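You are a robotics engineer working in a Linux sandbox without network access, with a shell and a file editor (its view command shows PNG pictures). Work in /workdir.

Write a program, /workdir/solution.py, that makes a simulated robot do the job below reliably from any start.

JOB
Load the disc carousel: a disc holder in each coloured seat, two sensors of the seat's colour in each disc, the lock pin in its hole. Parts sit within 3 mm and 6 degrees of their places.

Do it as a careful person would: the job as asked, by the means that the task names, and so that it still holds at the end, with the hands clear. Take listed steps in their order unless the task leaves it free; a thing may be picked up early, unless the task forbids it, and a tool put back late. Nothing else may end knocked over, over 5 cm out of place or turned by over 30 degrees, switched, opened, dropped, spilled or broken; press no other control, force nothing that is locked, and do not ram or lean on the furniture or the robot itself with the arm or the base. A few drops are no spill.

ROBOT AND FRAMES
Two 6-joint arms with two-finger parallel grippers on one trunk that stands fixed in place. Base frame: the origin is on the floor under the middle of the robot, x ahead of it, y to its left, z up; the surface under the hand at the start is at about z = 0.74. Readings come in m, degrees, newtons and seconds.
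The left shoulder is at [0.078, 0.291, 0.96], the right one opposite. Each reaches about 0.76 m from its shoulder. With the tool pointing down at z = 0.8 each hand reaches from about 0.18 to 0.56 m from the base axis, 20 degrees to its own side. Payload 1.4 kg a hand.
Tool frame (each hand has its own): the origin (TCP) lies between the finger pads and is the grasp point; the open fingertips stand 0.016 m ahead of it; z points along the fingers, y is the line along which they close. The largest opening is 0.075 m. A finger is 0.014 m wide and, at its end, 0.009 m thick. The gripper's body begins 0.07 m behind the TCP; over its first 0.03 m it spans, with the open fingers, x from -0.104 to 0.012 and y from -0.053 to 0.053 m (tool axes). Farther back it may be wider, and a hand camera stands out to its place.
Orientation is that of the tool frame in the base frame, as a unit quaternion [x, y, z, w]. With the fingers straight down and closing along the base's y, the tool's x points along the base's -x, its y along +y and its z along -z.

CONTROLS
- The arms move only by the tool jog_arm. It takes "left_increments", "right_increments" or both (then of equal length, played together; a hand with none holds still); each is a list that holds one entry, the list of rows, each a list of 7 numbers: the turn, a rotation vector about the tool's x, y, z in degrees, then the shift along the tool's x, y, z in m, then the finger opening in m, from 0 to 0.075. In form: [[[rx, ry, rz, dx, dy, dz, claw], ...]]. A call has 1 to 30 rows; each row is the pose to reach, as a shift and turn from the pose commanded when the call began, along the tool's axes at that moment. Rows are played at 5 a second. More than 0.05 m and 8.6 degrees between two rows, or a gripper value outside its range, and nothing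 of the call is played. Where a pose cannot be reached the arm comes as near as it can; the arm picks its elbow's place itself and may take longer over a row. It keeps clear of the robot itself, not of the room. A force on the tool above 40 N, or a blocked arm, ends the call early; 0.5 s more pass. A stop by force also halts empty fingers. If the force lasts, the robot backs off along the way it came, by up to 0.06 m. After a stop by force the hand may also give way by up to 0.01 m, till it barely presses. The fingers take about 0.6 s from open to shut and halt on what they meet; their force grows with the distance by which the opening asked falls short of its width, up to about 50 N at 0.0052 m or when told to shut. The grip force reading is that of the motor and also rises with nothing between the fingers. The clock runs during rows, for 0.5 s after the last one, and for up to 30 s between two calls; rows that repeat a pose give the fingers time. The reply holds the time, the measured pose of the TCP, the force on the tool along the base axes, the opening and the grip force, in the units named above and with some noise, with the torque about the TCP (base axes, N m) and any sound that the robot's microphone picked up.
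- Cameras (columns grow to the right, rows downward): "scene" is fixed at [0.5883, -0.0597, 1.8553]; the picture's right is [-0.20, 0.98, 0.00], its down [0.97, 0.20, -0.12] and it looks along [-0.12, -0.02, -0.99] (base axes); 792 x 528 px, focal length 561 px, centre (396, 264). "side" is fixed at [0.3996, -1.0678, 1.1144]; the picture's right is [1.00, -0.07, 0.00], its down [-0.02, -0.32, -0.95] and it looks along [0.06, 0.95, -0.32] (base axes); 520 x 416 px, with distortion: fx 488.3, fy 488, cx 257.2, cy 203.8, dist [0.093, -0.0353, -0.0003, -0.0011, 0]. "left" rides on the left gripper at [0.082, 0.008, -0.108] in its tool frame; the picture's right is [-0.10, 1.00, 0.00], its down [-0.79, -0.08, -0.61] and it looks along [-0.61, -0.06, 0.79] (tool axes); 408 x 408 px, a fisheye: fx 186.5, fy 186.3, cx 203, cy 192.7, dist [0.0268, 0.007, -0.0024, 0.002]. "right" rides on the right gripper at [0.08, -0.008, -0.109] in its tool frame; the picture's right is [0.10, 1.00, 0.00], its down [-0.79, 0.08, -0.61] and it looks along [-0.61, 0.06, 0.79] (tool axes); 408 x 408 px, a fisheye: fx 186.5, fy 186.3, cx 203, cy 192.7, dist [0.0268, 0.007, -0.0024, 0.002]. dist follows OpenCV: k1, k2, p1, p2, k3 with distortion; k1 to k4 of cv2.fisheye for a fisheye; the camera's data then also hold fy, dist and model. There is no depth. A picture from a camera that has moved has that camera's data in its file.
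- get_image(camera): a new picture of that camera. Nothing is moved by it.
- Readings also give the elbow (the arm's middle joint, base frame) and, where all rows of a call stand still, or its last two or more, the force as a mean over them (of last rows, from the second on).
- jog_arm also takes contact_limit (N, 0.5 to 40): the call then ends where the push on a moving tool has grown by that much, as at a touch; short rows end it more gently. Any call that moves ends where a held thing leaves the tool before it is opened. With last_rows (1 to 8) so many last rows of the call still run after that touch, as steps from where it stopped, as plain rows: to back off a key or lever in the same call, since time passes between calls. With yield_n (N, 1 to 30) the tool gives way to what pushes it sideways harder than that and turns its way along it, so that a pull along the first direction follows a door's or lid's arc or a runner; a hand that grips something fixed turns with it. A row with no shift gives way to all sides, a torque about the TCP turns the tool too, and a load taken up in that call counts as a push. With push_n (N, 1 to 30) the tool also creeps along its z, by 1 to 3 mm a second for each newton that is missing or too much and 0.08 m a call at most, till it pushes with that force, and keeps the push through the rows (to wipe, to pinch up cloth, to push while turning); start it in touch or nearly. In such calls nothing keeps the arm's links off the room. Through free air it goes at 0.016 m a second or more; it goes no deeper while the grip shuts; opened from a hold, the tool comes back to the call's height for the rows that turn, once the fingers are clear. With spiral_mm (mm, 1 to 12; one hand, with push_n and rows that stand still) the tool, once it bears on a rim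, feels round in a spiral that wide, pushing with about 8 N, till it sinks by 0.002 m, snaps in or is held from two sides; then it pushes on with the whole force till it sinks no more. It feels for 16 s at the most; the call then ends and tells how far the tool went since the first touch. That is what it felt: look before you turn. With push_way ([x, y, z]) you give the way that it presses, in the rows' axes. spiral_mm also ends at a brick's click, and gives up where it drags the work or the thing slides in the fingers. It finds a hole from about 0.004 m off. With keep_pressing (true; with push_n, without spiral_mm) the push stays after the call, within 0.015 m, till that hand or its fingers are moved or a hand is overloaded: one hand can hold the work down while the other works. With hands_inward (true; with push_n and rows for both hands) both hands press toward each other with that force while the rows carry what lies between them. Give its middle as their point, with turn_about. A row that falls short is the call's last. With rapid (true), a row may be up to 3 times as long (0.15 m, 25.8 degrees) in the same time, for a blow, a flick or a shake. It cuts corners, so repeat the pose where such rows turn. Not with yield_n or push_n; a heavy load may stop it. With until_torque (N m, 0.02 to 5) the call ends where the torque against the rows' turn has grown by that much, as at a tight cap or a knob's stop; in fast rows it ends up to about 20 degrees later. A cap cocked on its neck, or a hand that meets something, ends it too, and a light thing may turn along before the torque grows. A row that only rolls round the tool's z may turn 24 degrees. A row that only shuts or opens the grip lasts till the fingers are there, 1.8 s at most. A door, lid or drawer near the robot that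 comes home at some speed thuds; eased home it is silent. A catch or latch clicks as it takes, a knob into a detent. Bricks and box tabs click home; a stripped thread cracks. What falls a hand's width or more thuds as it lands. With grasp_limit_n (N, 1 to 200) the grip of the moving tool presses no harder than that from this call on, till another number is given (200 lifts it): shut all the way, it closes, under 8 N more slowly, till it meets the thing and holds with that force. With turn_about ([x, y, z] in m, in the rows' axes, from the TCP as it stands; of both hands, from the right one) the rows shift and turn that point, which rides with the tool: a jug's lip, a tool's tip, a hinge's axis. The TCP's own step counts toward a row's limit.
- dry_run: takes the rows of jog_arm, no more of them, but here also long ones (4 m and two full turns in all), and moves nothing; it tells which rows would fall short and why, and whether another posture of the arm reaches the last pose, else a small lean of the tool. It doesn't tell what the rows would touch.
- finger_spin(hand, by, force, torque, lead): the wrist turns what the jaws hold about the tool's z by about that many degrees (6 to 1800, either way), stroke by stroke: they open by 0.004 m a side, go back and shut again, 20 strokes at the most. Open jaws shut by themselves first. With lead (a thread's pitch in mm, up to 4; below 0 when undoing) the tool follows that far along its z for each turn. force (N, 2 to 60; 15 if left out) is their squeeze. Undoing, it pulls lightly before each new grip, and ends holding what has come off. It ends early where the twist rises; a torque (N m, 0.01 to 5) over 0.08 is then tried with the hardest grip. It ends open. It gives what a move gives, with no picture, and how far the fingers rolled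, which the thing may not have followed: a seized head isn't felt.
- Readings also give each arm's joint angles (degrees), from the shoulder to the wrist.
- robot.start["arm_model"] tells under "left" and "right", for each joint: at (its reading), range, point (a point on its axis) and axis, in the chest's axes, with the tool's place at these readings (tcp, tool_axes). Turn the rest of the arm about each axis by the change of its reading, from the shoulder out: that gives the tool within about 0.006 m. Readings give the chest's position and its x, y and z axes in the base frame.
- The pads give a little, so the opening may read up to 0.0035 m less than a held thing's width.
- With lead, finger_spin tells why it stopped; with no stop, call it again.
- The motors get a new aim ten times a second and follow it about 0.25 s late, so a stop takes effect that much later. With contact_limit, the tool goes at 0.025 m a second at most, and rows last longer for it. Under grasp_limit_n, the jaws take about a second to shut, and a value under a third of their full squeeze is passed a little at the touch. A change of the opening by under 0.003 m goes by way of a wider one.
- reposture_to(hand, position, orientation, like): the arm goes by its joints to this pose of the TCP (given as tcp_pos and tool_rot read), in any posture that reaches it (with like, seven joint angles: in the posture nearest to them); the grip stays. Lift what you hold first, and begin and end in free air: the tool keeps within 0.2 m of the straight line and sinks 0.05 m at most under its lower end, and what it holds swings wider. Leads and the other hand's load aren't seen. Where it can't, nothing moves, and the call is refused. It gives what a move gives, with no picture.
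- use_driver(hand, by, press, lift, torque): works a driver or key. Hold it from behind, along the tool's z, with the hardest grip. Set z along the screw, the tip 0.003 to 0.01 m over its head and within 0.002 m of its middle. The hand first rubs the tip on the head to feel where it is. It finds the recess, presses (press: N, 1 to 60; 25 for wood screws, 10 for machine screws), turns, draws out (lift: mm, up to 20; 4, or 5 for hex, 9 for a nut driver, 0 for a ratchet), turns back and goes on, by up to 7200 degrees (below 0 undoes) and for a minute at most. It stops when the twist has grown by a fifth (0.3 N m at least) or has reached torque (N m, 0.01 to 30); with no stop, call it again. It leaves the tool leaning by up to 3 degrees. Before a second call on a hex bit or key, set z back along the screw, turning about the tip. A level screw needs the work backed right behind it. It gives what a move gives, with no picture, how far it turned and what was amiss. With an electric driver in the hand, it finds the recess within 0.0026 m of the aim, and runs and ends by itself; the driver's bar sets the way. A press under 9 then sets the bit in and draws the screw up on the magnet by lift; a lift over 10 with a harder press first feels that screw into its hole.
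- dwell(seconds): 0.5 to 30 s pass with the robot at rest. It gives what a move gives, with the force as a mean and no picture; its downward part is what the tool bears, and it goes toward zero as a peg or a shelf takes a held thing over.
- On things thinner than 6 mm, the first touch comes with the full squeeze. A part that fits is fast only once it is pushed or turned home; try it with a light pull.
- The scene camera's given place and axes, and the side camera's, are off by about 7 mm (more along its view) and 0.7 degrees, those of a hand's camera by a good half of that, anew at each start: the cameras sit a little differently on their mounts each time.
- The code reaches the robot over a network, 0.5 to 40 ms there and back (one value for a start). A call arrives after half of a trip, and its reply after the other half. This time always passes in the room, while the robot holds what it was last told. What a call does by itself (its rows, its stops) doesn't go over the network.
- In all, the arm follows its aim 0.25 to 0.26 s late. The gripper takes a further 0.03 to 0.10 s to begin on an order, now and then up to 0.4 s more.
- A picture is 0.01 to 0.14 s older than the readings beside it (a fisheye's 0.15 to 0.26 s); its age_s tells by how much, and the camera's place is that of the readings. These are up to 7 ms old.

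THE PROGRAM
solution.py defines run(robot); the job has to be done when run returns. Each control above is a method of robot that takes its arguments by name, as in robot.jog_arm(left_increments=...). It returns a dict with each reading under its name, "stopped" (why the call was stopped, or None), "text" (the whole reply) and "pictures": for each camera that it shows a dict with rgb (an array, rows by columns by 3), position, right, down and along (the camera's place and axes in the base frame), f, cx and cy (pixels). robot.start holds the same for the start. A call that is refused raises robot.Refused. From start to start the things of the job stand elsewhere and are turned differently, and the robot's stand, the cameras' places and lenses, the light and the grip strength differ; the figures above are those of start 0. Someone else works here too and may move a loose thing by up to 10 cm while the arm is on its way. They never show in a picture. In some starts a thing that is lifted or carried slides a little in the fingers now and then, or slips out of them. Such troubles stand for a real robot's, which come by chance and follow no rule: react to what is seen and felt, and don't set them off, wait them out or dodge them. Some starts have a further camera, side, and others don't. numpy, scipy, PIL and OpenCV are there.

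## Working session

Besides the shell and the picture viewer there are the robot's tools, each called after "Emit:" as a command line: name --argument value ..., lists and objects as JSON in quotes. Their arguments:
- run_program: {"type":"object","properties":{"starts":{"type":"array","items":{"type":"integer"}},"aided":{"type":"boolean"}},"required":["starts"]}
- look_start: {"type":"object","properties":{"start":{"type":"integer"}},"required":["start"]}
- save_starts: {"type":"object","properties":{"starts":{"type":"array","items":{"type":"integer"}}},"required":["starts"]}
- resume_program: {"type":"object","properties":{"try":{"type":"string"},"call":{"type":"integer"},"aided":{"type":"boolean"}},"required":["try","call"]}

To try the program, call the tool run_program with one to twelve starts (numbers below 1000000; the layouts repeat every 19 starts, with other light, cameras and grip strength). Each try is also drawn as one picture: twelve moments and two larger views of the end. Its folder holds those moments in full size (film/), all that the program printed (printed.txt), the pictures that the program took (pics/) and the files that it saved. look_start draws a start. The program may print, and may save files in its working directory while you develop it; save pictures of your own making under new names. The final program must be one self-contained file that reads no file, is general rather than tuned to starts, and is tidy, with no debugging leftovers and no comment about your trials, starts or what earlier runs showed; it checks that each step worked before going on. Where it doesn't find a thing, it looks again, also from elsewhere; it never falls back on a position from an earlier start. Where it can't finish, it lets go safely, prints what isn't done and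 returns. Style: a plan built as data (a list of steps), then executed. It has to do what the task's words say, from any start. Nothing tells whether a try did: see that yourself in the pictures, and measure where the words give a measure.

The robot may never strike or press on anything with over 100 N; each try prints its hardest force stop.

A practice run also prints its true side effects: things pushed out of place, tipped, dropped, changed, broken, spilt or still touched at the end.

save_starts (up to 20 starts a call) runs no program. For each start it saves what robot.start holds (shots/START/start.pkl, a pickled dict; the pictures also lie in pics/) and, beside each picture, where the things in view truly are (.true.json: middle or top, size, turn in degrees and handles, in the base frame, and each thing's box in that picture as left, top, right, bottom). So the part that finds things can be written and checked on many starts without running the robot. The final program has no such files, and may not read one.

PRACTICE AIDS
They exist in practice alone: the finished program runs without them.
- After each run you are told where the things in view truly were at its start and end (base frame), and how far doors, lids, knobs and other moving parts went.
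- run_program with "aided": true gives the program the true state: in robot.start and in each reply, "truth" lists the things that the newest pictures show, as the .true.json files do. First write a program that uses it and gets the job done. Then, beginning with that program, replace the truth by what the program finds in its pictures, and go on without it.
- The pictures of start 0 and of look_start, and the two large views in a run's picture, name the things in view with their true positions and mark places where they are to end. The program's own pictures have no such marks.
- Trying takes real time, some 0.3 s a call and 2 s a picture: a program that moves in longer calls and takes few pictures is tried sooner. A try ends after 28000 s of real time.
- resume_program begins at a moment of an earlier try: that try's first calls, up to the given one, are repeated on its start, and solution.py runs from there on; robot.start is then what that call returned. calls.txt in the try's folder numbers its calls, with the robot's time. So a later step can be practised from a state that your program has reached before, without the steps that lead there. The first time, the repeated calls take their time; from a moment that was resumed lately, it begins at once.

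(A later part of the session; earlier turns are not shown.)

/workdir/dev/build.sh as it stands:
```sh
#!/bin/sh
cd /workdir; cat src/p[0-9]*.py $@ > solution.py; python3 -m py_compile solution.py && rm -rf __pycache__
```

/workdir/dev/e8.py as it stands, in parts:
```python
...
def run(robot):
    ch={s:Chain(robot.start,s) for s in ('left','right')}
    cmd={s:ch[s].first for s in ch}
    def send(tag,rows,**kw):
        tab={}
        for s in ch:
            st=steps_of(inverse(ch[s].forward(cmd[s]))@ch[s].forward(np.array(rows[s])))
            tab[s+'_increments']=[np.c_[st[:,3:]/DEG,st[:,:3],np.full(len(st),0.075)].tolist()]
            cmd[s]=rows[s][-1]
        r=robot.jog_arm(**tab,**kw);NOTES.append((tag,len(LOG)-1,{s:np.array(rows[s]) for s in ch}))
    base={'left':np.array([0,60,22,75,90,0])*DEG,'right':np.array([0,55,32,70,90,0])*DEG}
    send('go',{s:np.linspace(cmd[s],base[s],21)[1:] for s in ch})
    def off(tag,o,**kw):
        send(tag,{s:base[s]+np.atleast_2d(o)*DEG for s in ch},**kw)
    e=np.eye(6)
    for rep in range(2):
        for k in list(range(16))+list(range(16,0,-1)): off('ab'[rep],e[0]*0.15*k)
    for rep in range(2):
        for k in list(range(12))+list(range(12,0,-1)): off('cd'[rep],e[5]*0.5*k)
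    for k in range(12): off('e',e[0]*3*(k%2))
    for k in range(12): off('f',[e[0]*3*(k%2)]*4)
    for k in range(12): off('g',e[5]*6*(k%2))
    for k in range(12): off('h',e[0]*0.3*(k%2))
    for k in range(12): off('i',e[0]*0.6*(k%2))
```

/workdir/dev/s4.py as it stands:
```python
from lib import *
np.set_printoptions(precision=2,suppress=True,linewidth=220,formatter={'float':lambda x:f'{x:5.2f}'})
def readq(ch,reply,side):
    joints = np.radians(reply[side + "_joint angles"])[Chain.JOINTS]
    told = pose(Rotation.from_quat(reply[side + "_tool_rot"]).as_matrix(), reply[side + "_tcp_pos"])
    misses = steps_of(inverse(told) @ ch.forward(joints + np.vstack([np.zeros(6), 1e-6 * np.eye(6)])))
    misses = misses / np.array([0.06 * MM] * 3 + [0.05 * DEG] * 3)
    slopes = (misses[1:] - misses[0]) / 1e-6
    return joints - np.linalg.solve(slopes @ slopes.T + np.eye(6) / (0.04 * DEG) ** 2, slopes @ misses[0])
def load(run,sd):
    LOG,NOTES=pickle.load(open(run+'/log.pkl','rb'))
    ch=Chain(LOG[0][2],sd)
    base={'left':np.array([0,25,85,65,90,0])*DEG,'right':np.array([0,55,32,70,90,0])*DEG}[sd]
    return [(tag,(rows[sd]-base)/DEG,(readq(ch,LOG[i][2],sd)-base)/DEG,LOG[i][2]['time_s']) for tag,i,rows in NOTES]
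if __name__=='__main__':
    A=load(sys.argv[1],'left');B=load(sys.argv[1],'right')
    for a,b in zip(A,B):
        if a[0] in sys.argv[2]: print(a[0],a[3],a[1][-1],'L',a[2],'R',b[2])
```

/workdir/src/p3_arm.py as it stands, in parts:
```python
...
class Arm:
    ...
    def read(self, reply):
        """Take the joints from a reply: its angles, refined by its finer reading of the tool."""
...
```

```bash
cd /workdir; export OMP_NUM_THREADS=1 OPENBLAS_NUM_THREADS=1; ls runs/004_start0/pics/*.png | tr '\n' ' '
python3 - <<'E'
import cv2,glob,numpy as np
fs=sorted(glob.glob('runs/004_start0/pics/*_right.png')+glob.glob('runs/004_start0/pics/*_left.png'))
fs=fs[-16:]
ims=[cv2.putText(cv2.imread(f),f.split('/')[-1],(5,20),0,0.6,(0,255,255),2) for f in fs]
cv2.imwrite('tmp/a.png',np.vstack([np.hstack(ims[i:i+4]) for i in range(0,16,4)]))
E
```

```text
runs/004_start0/pics/000_left.png runs/004_start0/pics/000_right.png runs/004_start0/pics/000_scene.png runs/004_start0/pics/000_side.png runs/004_start0/pics/001_side.png runs/004_start0/pics/002_right.png runs/004_start0/pics/003_side.png runs/004_start0/pics/004_right.png runs/004_start0/pics/005_side.png runs/004_start0/pics/006_right.png runs/004_start0/pics/009_side.png runs/004_start0/pics/010_right.png runs/004_start0/pics/016_left.png runs/004_start0/pics/018_left.png runs/004_start0/pics/021_left.png runs/004_start0/pics/025_left.png runs/004_start0/pics/027_left.png runs/004_start0/pics/029_left.png runs/004_start0/pics/032_left.png runs/004_start0/pics/034_left.png runs/004_start0/pics/037_left.png runs/004_start0/pics/039_right.png runs/004_start0/pics/042_right.png runs/004_start0/pics/044_right.png runs/004_start0/pics/047_right.png runs/004_start0/pics/049_right.png runs/004_start0/pics/051_right.png runs/004_start0/pics/054_right.png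 runs/004_start0/pics/057_right.png runs/004_start0/pics/060_right.png runs/004_start0/pics/062_right.png 
```

View /workdir/tmp/a.png

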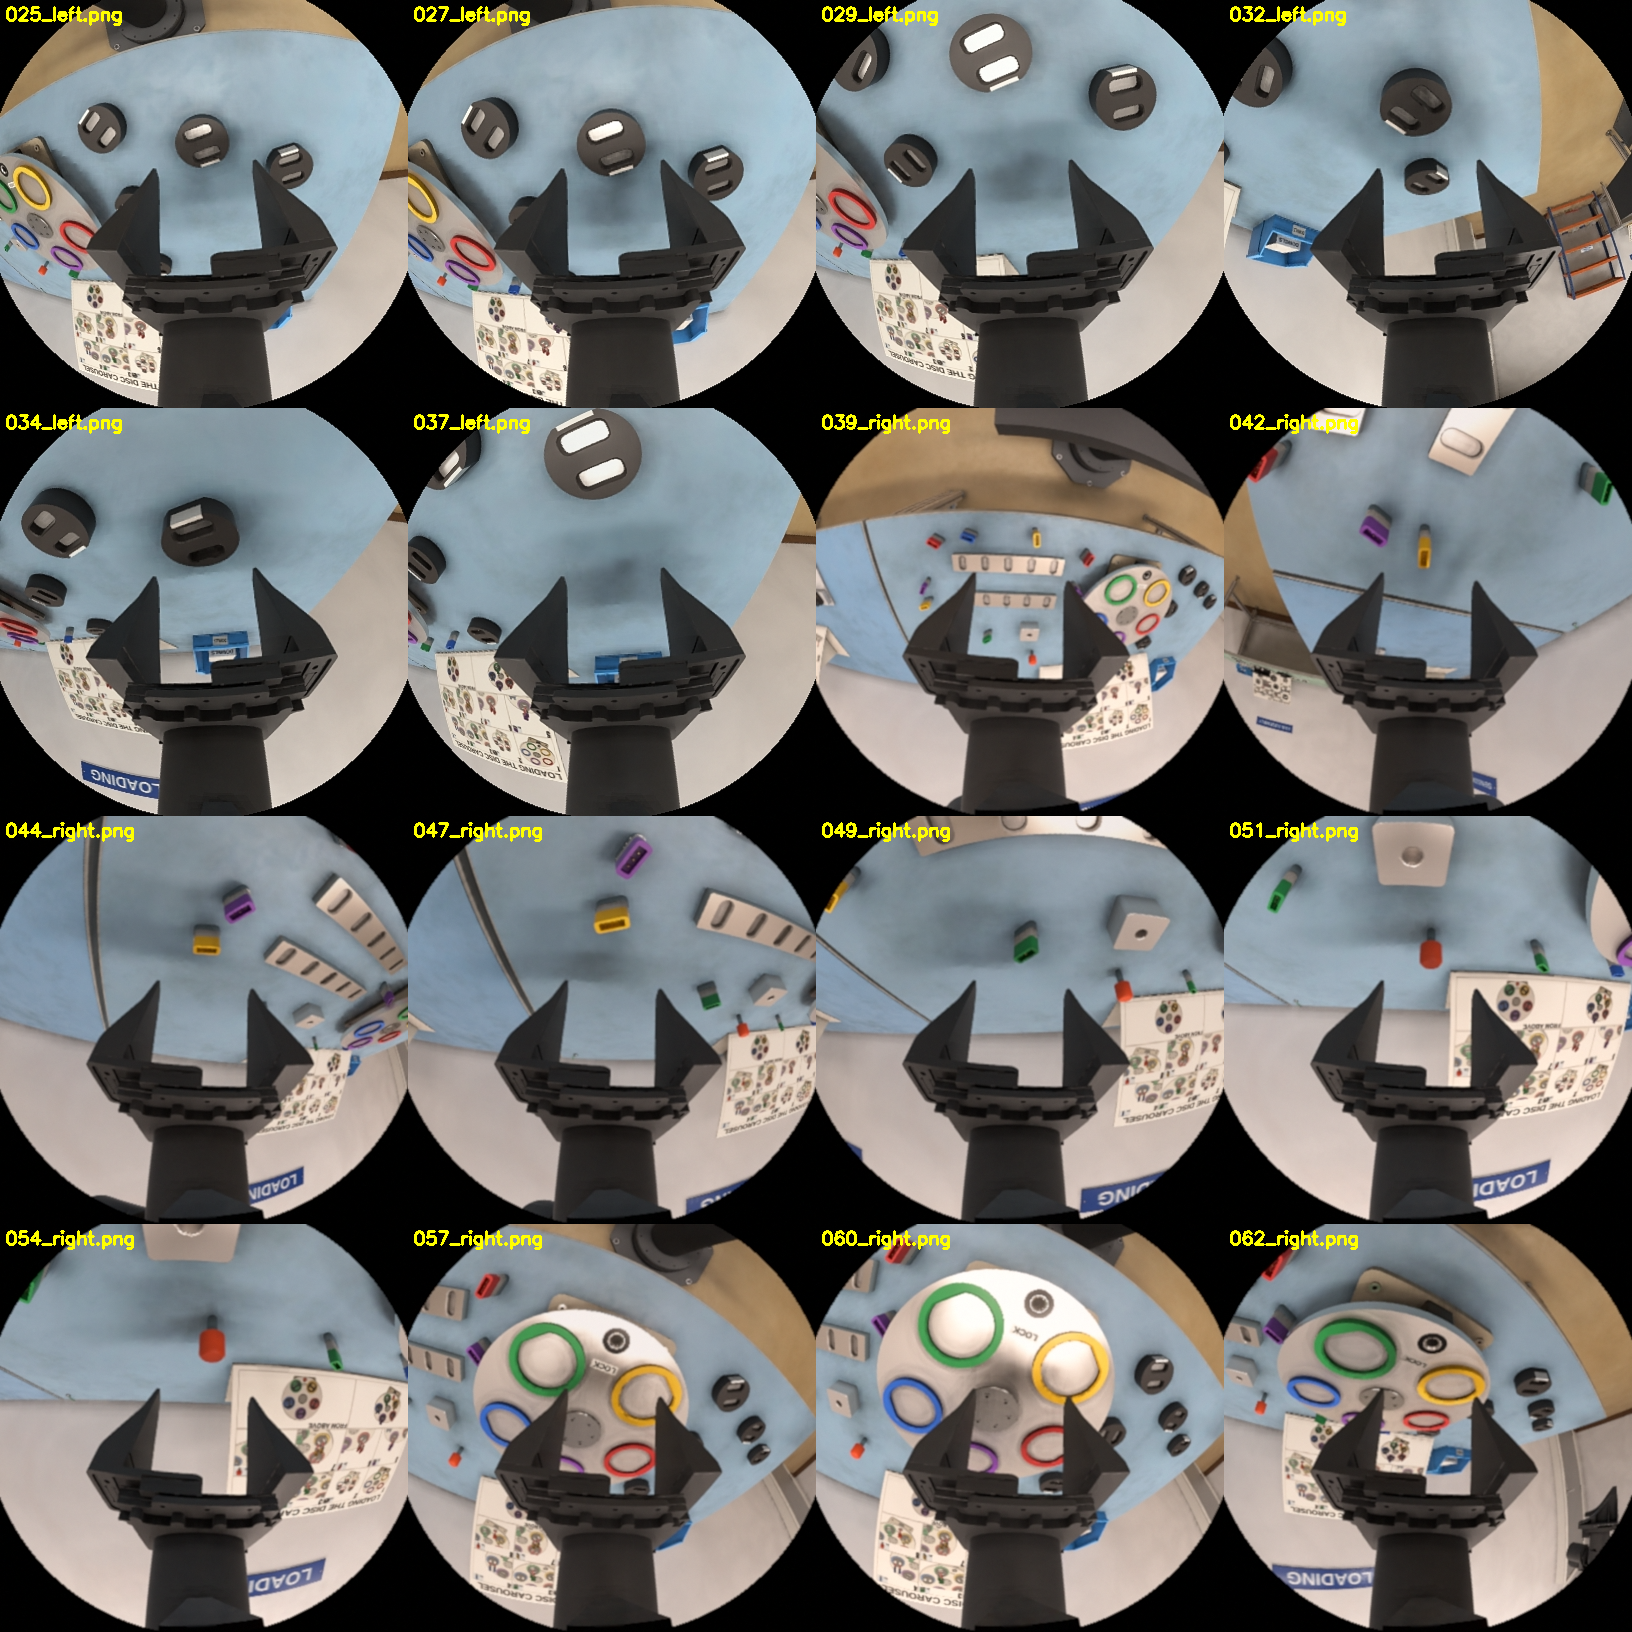

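```bash
cd /workdir; python3 - <<'E'
import cv2,glob,numpy as np
def c(f,x,y,g=1):
    im=cv2.imread(f'runs/004_start0/pics/{f}.png');im=im[max(y-55,0):max(y-55,0)+110,x-55:x+55]
    return cv2.resize((255*(im/255.)**g).astype(np.uint8),None,fx=4.5,fy=4.5,interpolation=cv2.INTER_CUBIC)
a=[c('037_left',185,50,0.6),c('034_left',200,125,0.5),c('047_right',212,75),c('060_right',145,100),c('060_right',235,105),c('049_right',210,125)]
cv2.imwrite('tmp/a.png',np.vstack([np.hstack(a[:3]),np.hstack(a[3:])]))
E
```

```text
(no output)
```

View /workdir/tmp/a.png

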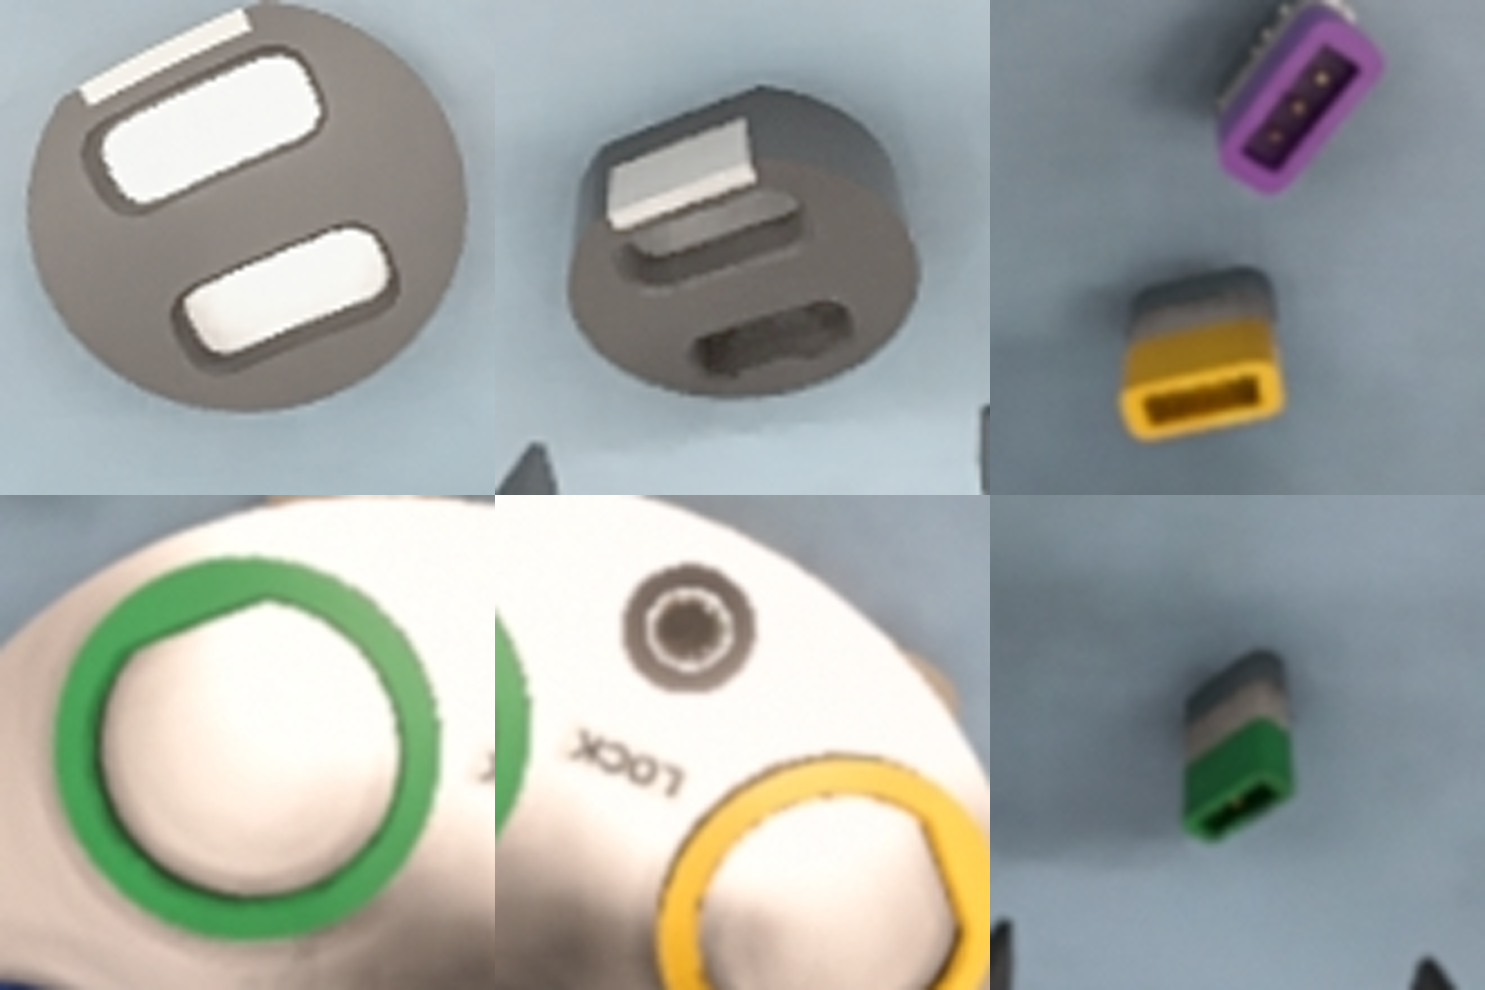

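```bash
cd /workdir; python3 - <<'E'
s=open('dev/e7.py').read()
s=s[:s.index("    e=np.eye(6)")].replace("np.array([0,55,32,70,90,0])","np.array([0,42,58,65,90,0])")
s+='''    e=np.eye(6)
    for j in (1,2,3,4):
        off('p',-2*e[j])
        for k in list(range(20))+list(range(20,-6,-1)): off('abcde'[j],e[j]*0.12*k)
'''
open('dev/e8.py','w').write(s)
E
sh dev/build.sh dev/wrap.py dev/e8.py
```

```text
(no output)
```

Emit:
run_program --starts '[0]'

```text
start 0: the program ran to its end; ended at 141 s after 189 calls; force stops 0; side effects: none; picture: runs/010_start0/film.png
truly, at the start (base frame, m): disc holder middle [0.4, 0.18, 0.75], turned 104.0 degrees; green-top sensor middle [0.673, -0.194, 0.758], turned -121.0 degrees; green-top sensor middle [0.59, -0.457, 0.758], turned 131.0 degrees; disc holder middle [0.365, 0.068, 0.75], turned -58.0 degrees; blue-top sensor middle [0.652, -0.051, 0.758], turned 102.0 degrees; blue-top sensor middle [0.325, -0.481, 0.758], turned 67.0 degrees; disc holder middle [0.447, 0.285, 0.75], turned -76.0 degrees; purple-top sensor middle [0.431, -0.261, 0.758], turned -131.0 degrees; purple-top sensor middle [0.437, -0.589, 0.758], turned -29.0 degrees; disc holder middle [0.635, 0.056, 0.75], turned 93.0 degrees; red-top sensor middle [0.354, -0.26, 0.758], turned -22.0 degrees; red-top sensor middle [0.335, -0.546, 0.758], turned 58.0 degrees; disc holder middle [0.482, 0.073, 0.75], turned 17.0 degrees; yellow-top sensor middle [0.486, -0.598, 0.758], turned -72.0 degrees; yellow-top sensor middle [0.324, -0.363, 0.758], turned 8.0 degrees; lock pin middle [0.672, -0.33, 0.763], turned -100.0 degrees
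truly, at the end (base frame, m): disc holder middle [0.4, 0.18, 0.75], turned 104.0 degrees; green-top sensor middle [0.673, -0.194, 0.758], turned -121.0 degrees; green-top sensor middle [0.59, -0.457, 0.758], turned 131.0 degrees; disc holder middle [0.365, 0.068, 0.75], turned -58.0 degrees; blue-top sensor middle [0.652, -0.051, 0.758], turned 102.0 degrees; blue-top sensor middle [0.325, -0.481, 0.758], turned 67.0 degrees; disc holder middle [0.447, 0.285, 0.75], turned -76.0 degrees; purple-top sensor middle [0.431, -0.261, 0.758], turned -131.0 degrees; purple-top sensor middle [0.437, -0.589, 0.758], turned -29.0 degrees; disc holder middle [0.635, 0.056, 0.75], turned 93.0 degrees; red-top sensor middle [0.354, -0.26, 0.758], turned -22.0 degrees; red-top sensor middle [0.335, -0.546, 0.758], turned 58.0 degrees; disc holder middle [0.482, 0.073, 0.75], turned 17.0 degrees; yellow-top sensor middle [0.486, -0.598, 0.758], turned -72.0 degrees; yellow-top sensor middle [0.324, -0.363, 0.758], turned 8.0 degrees; lock pin middle [0.672, -0.33, 0.763], turned -100.0 degrees
real 114 in calls 113 calls 190
```

```bash
cd /workdir; export OMP_NUM_THREADS=1 OPENBLAS_NUM_THREADS=1
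python3 - <<'E'
import sys;sys.path.insert(0,'dev')
from s4 import *
np.set_printoptions(linewidth=350,formatter={'float':lambda x:f'{x:4.0f}'})
A=load('runs/010_start0','left');B=load('runs/010_start0','right')
for nm,D in (('L',A),('R',B)):
  for j in (1,2,3,4):
    a=np.array([x[1][-1]-x[2] for x in D if x[0]=='abcde'[j]])
    for k in (1,2,3,4) if j==4 else (1,2,3): print(nm,j,k,'*' if j==k else ' ',100*a[:,k])
E
```

```text
L 1 1 * [  79   92   88   84   96   39   51   66   75   66   60   60   53   65   77   69   81   25   36   46   59   49   37   23   10   -1  -13  -24  -37  -49  -61  -75  -83  -94  -82  -95 -105  -94 -106  -92 -102 -100 -107 -105 -117 -103]
L 1 2   [ -28  -28  -32  -30  -30  -28  -27  -29  -29  -26  -28  -29  -29  -28  -28  -25  -26    3    4    5   -0   -1   -2    1    4   10   10   13   14   14   15   20   17   16   19   20   21   20   21   18   18   22   19   24   24   18]
L 1 3   [ -20  -21   -7   -7   -7  -10   -9   -2    0   12   12   13   11   15   15   11   15  -21  -20  -18   -9  -11  -12  -16  -25  -30  -30  -16  -15  -15  -18  -32   -6   -8   -5  -11  -19  -10  -21  -17  -19  -16  -21  -21  -21  -19]
L 2 1   [ -36  -31  -30  -32  -31  -31  -30  -32  -32  -30  -34  -32  -32  -31  -32  -27  -31  -33  -34  -34  -30  -30  -27  -28  -28  -29  -31  -30  -29  -29  -31  -31  -32  -31  -31  -29  -29  -27  -27  -27  -31  -28  -28  -28  -28  -25]
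L 2 2 * [   8   14   27    0   11   20   25   13   25   19   30   27    6   18   28   31   22   37   21   35   12   -0  -10  -21  -18  -27    1  -10  -21  -28  -37  -20  -31  -38  -45  -46  -43    4   -8  -20  -21  -33  -45  -24  -34  -22]
L 2 3   [  11    2    1   12   11   10   13   12   12   10    3   12    3    6    3    9    7    3    0    0    0    0  -22  -21   -0   -6  -30  -27  -28  -12  -16  -18  -17    4   -1   -1   -1  -22  -22  -22   -0   -3   -3   -7   -7   -5]
L 3 1   [ -27  -28  -28  -27  -23  -26  -27  -22  -22  -20  -20  -23  -23  -22  -24  -23  -19  -21  -21  -20  -20  -21  -20  -20  -20  -24  -19  -18  -18  -21  -23  -23  -24  -23  -23  -23  -22  -21  -23  -23  -23  -26  -24  -25  -24  -23]
L 3 2   [  10    9   11   10    8    6    6    3   -3   -2   -2   -0   -0    2    2    1    1    2    2   -5   -6   -7   -9   -9   -9   -5   -8   -8   -8   -4   -2   -2   -3   -2   -2   -2   -2   -3   -3   -2   -2   -2   -3   -3   -3   -1]
L 3 3 * [  36   21   23   34   47   29   42   56   38   49   61   44   56   37   33   48    1   14   26   38   49   38   24   12    0  -14  -13  -26  -38  -53  -10  -22  -34  -46   12   -7   -3  -16  -27  -38    2  -11  -21  -33  -45    2]
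L 4 1   [ -19  -19  -19  -19  -18  -20  -19  -19  -18  -22  -23  -21  -21  -17  -17  -17  -22  -21  -19  -19  -19  -19  -19  -19  -21  -21  -20  -19  -17  -17  -20  -22  -22  -22  -19  -19  -19  -19  -21  -23  -23  -23  -24  -24  -18  -18]
L 4 2   [ -10   -8   -8  -10   -9   -9   -8   -8   -8   -8   -7  -10   -9   -8   -8   -8   -0   -2   -1   -1   -3   -4   -4   -4   -2   -2    1   -1   -4   -4   -0   -3   -1   -1    0    0    0    0   -2   -0   -0   -0    1    1    2    2]
L 4 3   [  38   38   38   38   37   32   31   31   34   34   35   21   22   19   19   19  -22  -20  -11  -11  -12  -12  -12  -12  -10  -10  -10  -11   -7   -7  -10   -9   -9   -9  -11  -11  -11  -11  -10   -8   -8   -8   -7   -7  -11  -11]
L 4 4 * [  31   45   55   57   69   21   33   45   47   60   71   21   33   45   55   69   31   43   35   47   43   30   18    6    1  -11  -24   -8  -26  -38  -50  -41  -53  -65  -19  -31  -43  -56  -67  -25  -37  -49  -63  -75  -27  -39]
R 1 1 * [  89  101  116  118   75   77   89   99   82   72   80   94  112   65   81   93  105  116   72   84   95   84   68   58   47   35   19    5   -6  -18  -21  -31  -46  -59  -70  -82  -92  -98 -114 -117 -123 -136 -111 -126 -116  -64]
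R 1 2   [ -40  -40  -47  -48  -42  -39  -39  -37  -38  -40  -37  -42  -85  -47  -54  -53  -58  -59  -49  -49  -50  -49  -46  -47  -46  -46    0   11   20   21   11   12   19   20   20   22   23   20   21   23   22   21   21   26   20  -12]
R 1 3   [  -9   -9    3   13    9   14   14   16   14    3    0   16   55    1   10   14   21   39   11   11   14   14   11   12   17   17  -10  -17  -19  -18   14   13    0   -9   -9   -8   12   13    9   -7   -7  -27  -21  -23  -22   20]
R 2 1   [  -5   -6   -9   -1   -2   -2   -3   -1   -2   -5   -2   -4   -5    2   -4    0   -1   -3   -2    1    1    1    1   -3    1    1   -2    0    0    0   -1   -6   -8   -2   -1   -0   -1    1   -1   -4   -4   -1   -3   -7   -6   -0]
R 2 2 * [  92    8   23  -11  -10    2  -28  -17   -6  -12  -15  -18  -29  -20   -5    2   10   11   24   13   23   11   -1   -8  -17  -28  -40  -17  -28  -40   -1  -12   16    4   -8  -21  -32  -44   -7  -20  -32  -35  -21  -28  -39   11]
R 2 3   [  -0    3   -1   23   23   23   34   31   32   35   37   33   20   22   20   22   20  -13  -13    3    3    3    3   -0   -9   -8   -6  -22  -21  -21  -28  -27  -43  -11  -11  -12  -11  -10  -21  -11  -11  -14  -13  -18  -16  -39]
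R 3 1   [  -5   -0    3    3   -5   -4   -6   -4   -2   -3   -1    1   -0    1   -2   -1   -1    0   -1   -4   -3   -3   -4   -3   -4   -5   -4   -3   -5   -2   -3   -4   -5    0   -2   -2   -1   -2   -3   -3   -4   -4   -1   -1   -2   -3]
R 3 2   [ -42  -41  -47  -47  -43  -42  -41  -42  -41  -41   -9  -14  -15  -16  -17  -18  -18  -17  -18  -10  -10  -10   -7   -6   -6   -6   13    9   10   13   12   12   12    7    7   10   11   11   11   12   12   12    9   10    9   11]
R 3 3 * [  51   50   64   76   19   31   37   47   58   71    0   16   29   40    1   14   26   38   50    9   20    8   -9  -11  -22  -32  -48  -32  -42  -34  -45  -39  -50  -48  -59  -38  -11  -22  -34  -25  -36  -48  -43  -36  -48  -38]
R 4 1   [  -2    0    1    1    1   -1    1   -0   -0   -1   -0    1   -1   -1   -0    1    2   -1   -2    1    0    0    0    0    1    1   -6   -1   -1   -1    1    0   -6   -4   -4   -4   -3   -3   -3   -4   -4   -4   -4   -3   -5   -6]
R 4 2   [  -1  -22  -23  -23  -23  -21  -20  -21  -21  -20  -19  -19  -21  -21  -23  -23  -23  -20  -18  -18  -17  -17  -17  -17  -17  -17  -14  -16  -14  -14    3    2   -2   -2   -2   -2   -2   -2   -2   -2   -2   -2   -2   -1   -3   -5]
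R 4 3   [  18   17   19   19   19   22   21   21   21   19   22   21   19   19   19   19   19   23   14   14   13   13   13   13   12   12   11    6    6    6   -8   -8   20   21   21   18   18   18   17   18   18   18   18   19   18   18]
R 4 4 * [  50   52   43   59   71   83   23   36   48   50   63   75   26   38   39   52   64   76   25   36   30   18    8   -5  -16  -28  -20  -25  -37  -49  -50  -63  -44  -55  -67  -30  -43  -55  -57  -68  -80  -42  -54  -56  -69  -47]
```

```bash
cd /workdir; wc -l src/*.py dev/*.py; cat src/p1_shapes.py
```

```text
   211 src/p1_shapes.py
   383 src/p2_vision.py
   337 src/p3_arm.py
   121 src/p4_plan.py
    38 src/p5_job.py
    77 dev/base1.py
    18 dev/cal0.py
    33 dev/cal1.py
    13 dev/cal2.py
    27 dev/cam0.py
    23 dev/col0.py
     6 dev/crop0.py
    21 dev/e5.py
    30 dev/e6.py
    31 dev/e7.py
    19 dev/e8.py
     6 dev/ed.py
    41 dev/exp2.py
    35 dev/exp3.py
    55 dev/fing0.py
    12 dev/fr0.py
    82 dev/geo0.py
    19 dev/kin0.py
    15 dev/lay.py
    33 dev/lay0.py
    21 dev/lib.py
    25 dev/m1.py
    15 dev/m2.py
    11 dev/s1.py
     6 dev/s2.py
    16 dev/s3.py
    18 dev/s4.py
    15 dev/s5.py
     4 dev/s6.py
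    11 dev/s7.py
    18 dev/s8.py
    10 dev/t0.py
    27 dev/t1.py
    22 dev/t2.py
    18 dev/t3.py
    19 dev/t4.py
    30 dev/wrap.py
  1972 total
"""Load the disc carousel: five disc holders, two sensors in each, then the lock pin.

All work is done in the carousel's frame: origin on the table under its axle, x towards
the purple seat, z up. Lengths are in metres. The motors' readings are some degrees off,
so each arm is calibrated on the coloured seats, and every grasp and every insertion is
aimed with the hand's camera.
"""
from collections import namedtuple
from dataclasses import dataclass

import cv2
import numpy as np
from scipy import ndimage
from scipy.spatial.transform import Rotation

MM = 0.001
DEG = np.pi / 180
X, Y, Z = np.eye(3)


class Trouble(Exception):
    """A step did not work."""


# ---------------------------------------------------------------- poses

def turn(axis, angle):
    """Rotation matrices about one unit axis."""
    x, y, z = axis
    cross = np.array([[0, -z, y], [z, 0, -x], [-y, x, 0]])
    angle = np.asarray(angle, float)[..., None, None]
    return np.eye(3) + np.sin(angle) * cross + (1 - np.cos(angle)) * (cross @ cross)


def pose(rotation=np.eye(3), position=(0, 0, 0)):
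    position = np.asarray(position, float)
    frames = np.zeros(np.broadcast_shapes(rotation.shape[:-2], position.shape[:-1]) + (4, 4))
    frames[..., :3, :3], frames[..., :3, 3], frames[..., 3, 3] = rotation, position, 1
    return frames


def inverse(frame):
    return np.linalg.inv(frame)


def moved(frame, points):
    """The points of a frame, in its parent frame."""
    return points @ np.swapaxes(frame[..., :3, :3], -1, -2) + frame[..., None, :3, 3]


def lifted(frame, height):
    return pose(position=height * Z) @ frame


def standing(x, y, z=0.0, yaw=0.0):
    return pose(turn(Z, yaw), (x, y, z))


def yaw_of(frame):
    return np.arctan2(frame[1, 0], frame[0, 0])


def nudge(steps):
    """The frames of (shift, rotation vector) six-vectors."""
    steps = np.asarray(steps, float)
    rotation = Rotation.from_rotvec(steps[..., 3:].reshape(-1, 3)).as_matrix()
    return pose(rotation.reshape(steps.shape[:-1] + (3, 3)), steps[..., :3])


def steps_of(frames):
    """The inverse of nudge."""
    vectors = Rotation.from_matrix(frames[..., :3, :3].reshape(-1, 3, 3)).as_rotvec()
    return np.concatenate([frames[..., :3, 3], vectors.reshape(frames.shape[:-2] + (3,))], -1)


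def pointing(heading, tilt):
    """Tool axes with the fingers down, tilted towards a heading; they close across it."""
    return turn(Z, heading) @ turn(Y, -np.asarray(tilt)) @ np.diag([-1.0, 1.0, -1.0])


def unit(vectors):
    return vectors / (np.linalg.norm(vectors, axis=-1, keepdims=True) + 1e-12)


# ---------------------------------------------------------------- shapes

class Section:
    """A convex cross-section: a box with round corners, cut off at x = flat (all in mm)."""

    def __init__(self, half_x, half_y, corner=0.0, flat=np.inf):
        self.half, self.corner, self.flat = np.array([half_x, half_y]) * MM, corner * MM, flat * MM
        angles = (np.arange(144) + 0.5) * 2.5 * DEG
        points = 1.5 * self.half * np.c_[np.cos(angles), np.sin(angles)]
        for _ in range(2):
            slopes = [self.gap(points + step) - self.gap(points - step) for step in np.eye(2) * 1e-5]
            self.normals = unit(np.stack(slopes, -1))
            for _ in range(30):
                points = points * (1 - self.gap(points) / self.half.max() / 1.5)[:, None]
        self.points = points

    def gap(self, points):
        """The distance of points from the section; below zero inside it."""
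        beyond = np.abs(points[..., :2]) - self.half + self.corner
        u, v = beyond[..., 0], beyond[..., 1]
        box = np.hypot(np.maximum(u, 0), np.maximum(v, 0)) + np.minimum(np.maximum(u, v), 0)
        return np.maximum(box - self.corner, points[..., 0] - self.flat)

    def prism(self, low, high):
        return np.vstack([np.c_[self.points[::4], np.full(36, z)] for z in (low, high)])


def circle(radius, flat=np.inf):
    return Section(radius, radius, radius, flat)


TABLE_HEIGHT = 0.74
PLATE, PLATE_TOP = circle(136), 48 * MM
RING, SEAT, RING_TOP = circle(37.2), circle(30.1, flat=26.6), PLATE_TOP + 2.5 * MM
SEAT_FLOOR = PLATE_TOP - 1.4 * MM
SEATS = {colour: standing(0, 0, SEAT_FLOOR, 72 * DEG * index) @ standing(92 * MM, 0)
         for index, colour in enumerate(("purple", "red", "yellow", "green", "blue"))}
DISC, DISC_HEIGHT = circle(29, flat=25), 20 * MM
MARK, MARK_PLACE = Section(1.65, 11), 23.4 * MM
SLOT, SLOT_DEPTH = Section(6.5, 15, 5), 9 * MM
SLOTS = {"inner": standing(-13 * MM, 0, DISC_HEIGHT - SLOT_DEPTH),
         "outer": standing(13 * MM, 0, DISC_HEIGHT - SLOT_DEPTH)}
PIN_SHAFT = circle(4.5)
LOCK_DEPTH = 24 * MM
LOCK = standing(-116 * MM, 0, PLATE_TOP - LOCK_DEPTH)

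# A kind of part: its bulk, the piece of it that is told by colour, and where it is gripped.
Kind = namedtuple("Kind", "name bulk height head head_low grip_height")
DISC_KIND = Kind("disc holder", DISC, DISC_HEIGHT, DISC, 0.0, 15 * MM)
SENSOR_KIND = Kind("sensor", Section(5.5, 14, 3), 36 * MM, Section(5.5, 12.5, 2), 22 * MM, 29.5 * MM)
PIN_KIND = Kind("lock pin", circle(11.5), 46 * MM, circle(11), 24 * MM, 36 * MM)

# The parts by colour: kind, number, paint, and hue and saturation against the table's colour.
Sort = namedtuple("Sort", "kind count paint hue saturation")
SORTS = {"black": Sort(DISC_KIND, 5, None, None, None),
         "green": Sort(SENSOR_KIND, 2, (55, 150, 75), 125, 0.55),
         "blue": Sort(SENSOR_KIND, 2, (55, 105, 205), -138, 0.55),
         "purple": Sort(SENSOR_KIND, 2, (150, 70, 180), -59, 0.40),
         "red": Sort(SENSOR_KIND, 2, (210, 55, 55), 3, 0.95),
         "yellow": Sort(SENSOR_KIND, 2, (235, 180, 45), 36, 0.80),
         "orange": Sort(PIN_KIND, 1, (230, 80, 35), 11, 1.2)}

# Upright prisms that the hands keep clear of: the carousel with its foot, racks and bin.
Obstacle = namedtuple("Obstacle", "section frame top")
STATION = [Obstacle(PLATE, standing(0, 0), RING_TOP),
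           Obstacle(Section(136, 76), standing(0, 0), 12 * MM),
           Obstacle(Section(20, 111), standing(-3 * MM, -292 * MM), 13 * MM),
           Obstacle(Section(20, 111), standing(-95 * MM, -292 * MM), 13 * MM),
           Obstacle(Section(24, 24), standing(91 * MM, -235 * MM), 31 * MM),
           Obstacle(Section(120, 95), standing(395 * MM, 390 * MM), 130 * MM)]

# A finger's sections along the tool's z: z, near edge, far edge, thickness.
FINGER = MM * np.array([[17, 6.1, -6.2, 2.4], [8, 6.5, -14.2, 3.7], [0, 6.4, -20.3, 5.1],
                        [-10, 6.4, -26.5, 7.0], [-20, 7.1, -32.8, 10.3], [-32, 6.9, -40.7, 15.4],
                        [-44, 7.3, -49.9, 20.1], [-50, 12, -90, 23], [-70, 12, -90, 23]])
PAD = 10 * MM * Z
WIDEST = 75 * MM


def finger_at(heights):
    return [np.interp(-heights, -FINGER[:, 0], column) for column in FINGER[:, 1:].T]


def finger_points(opening, heights, across):
    """Points of both fingers, by finger and height."""
    near, far, thickness = finger_at(heights)
    x = near[:, None] + (far - near)[:, None] * np.linspace(0, 1, across)
    faces = [np.stack(np.broadcast_arrays(x, y, heights[:, None]), -1)
             for y in (opening / 2, opening / 2 + thickness[:, None])]
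    finger = np.concatenate(faces, 1)
    return np.stack([finger, finger * (1, -1, 1)])


def box_points(low, high, counts):
    axes = [np.linspace(*span) for span in zip(low, high, counts)]
    return MM * np.stack(np.meshgrid(*axes), -1).reshape(-1, 3)


BODY = box_points((-104, -53, -70), (12, 53, -100), (7, 7, 2))
CAMERA_BOX = box_points((72, -22, -134), (105, 22, -103), (3, 3, 2))


def hand_points(opening):
    heights = MM * np.array([17, 12, 6, 0, -8, -16, -25, -35, -44, -50])
    return np.vstack([finger_points(opening, heights, 4).reshape(-1, 3), BODY, CAMERA_BOX])


@dataclass(eq=False)
class Part:
    colour: str
    frame: np.ndarray
    grain: float = np.inf
    match: float = 0.0
    place: tuple = None

    @property
    def kind(self):
        return SORTS[self.colour].kind

    @property
    def obstacle(self):
        return Obstacle(self.kind.bulk, self.frame, self.frame[2, 3] + self.kind.height)

    def distance(self, other):
        return np.linalg.norm(self.frame[:2, 3] - other.frame[:2, 3])
```

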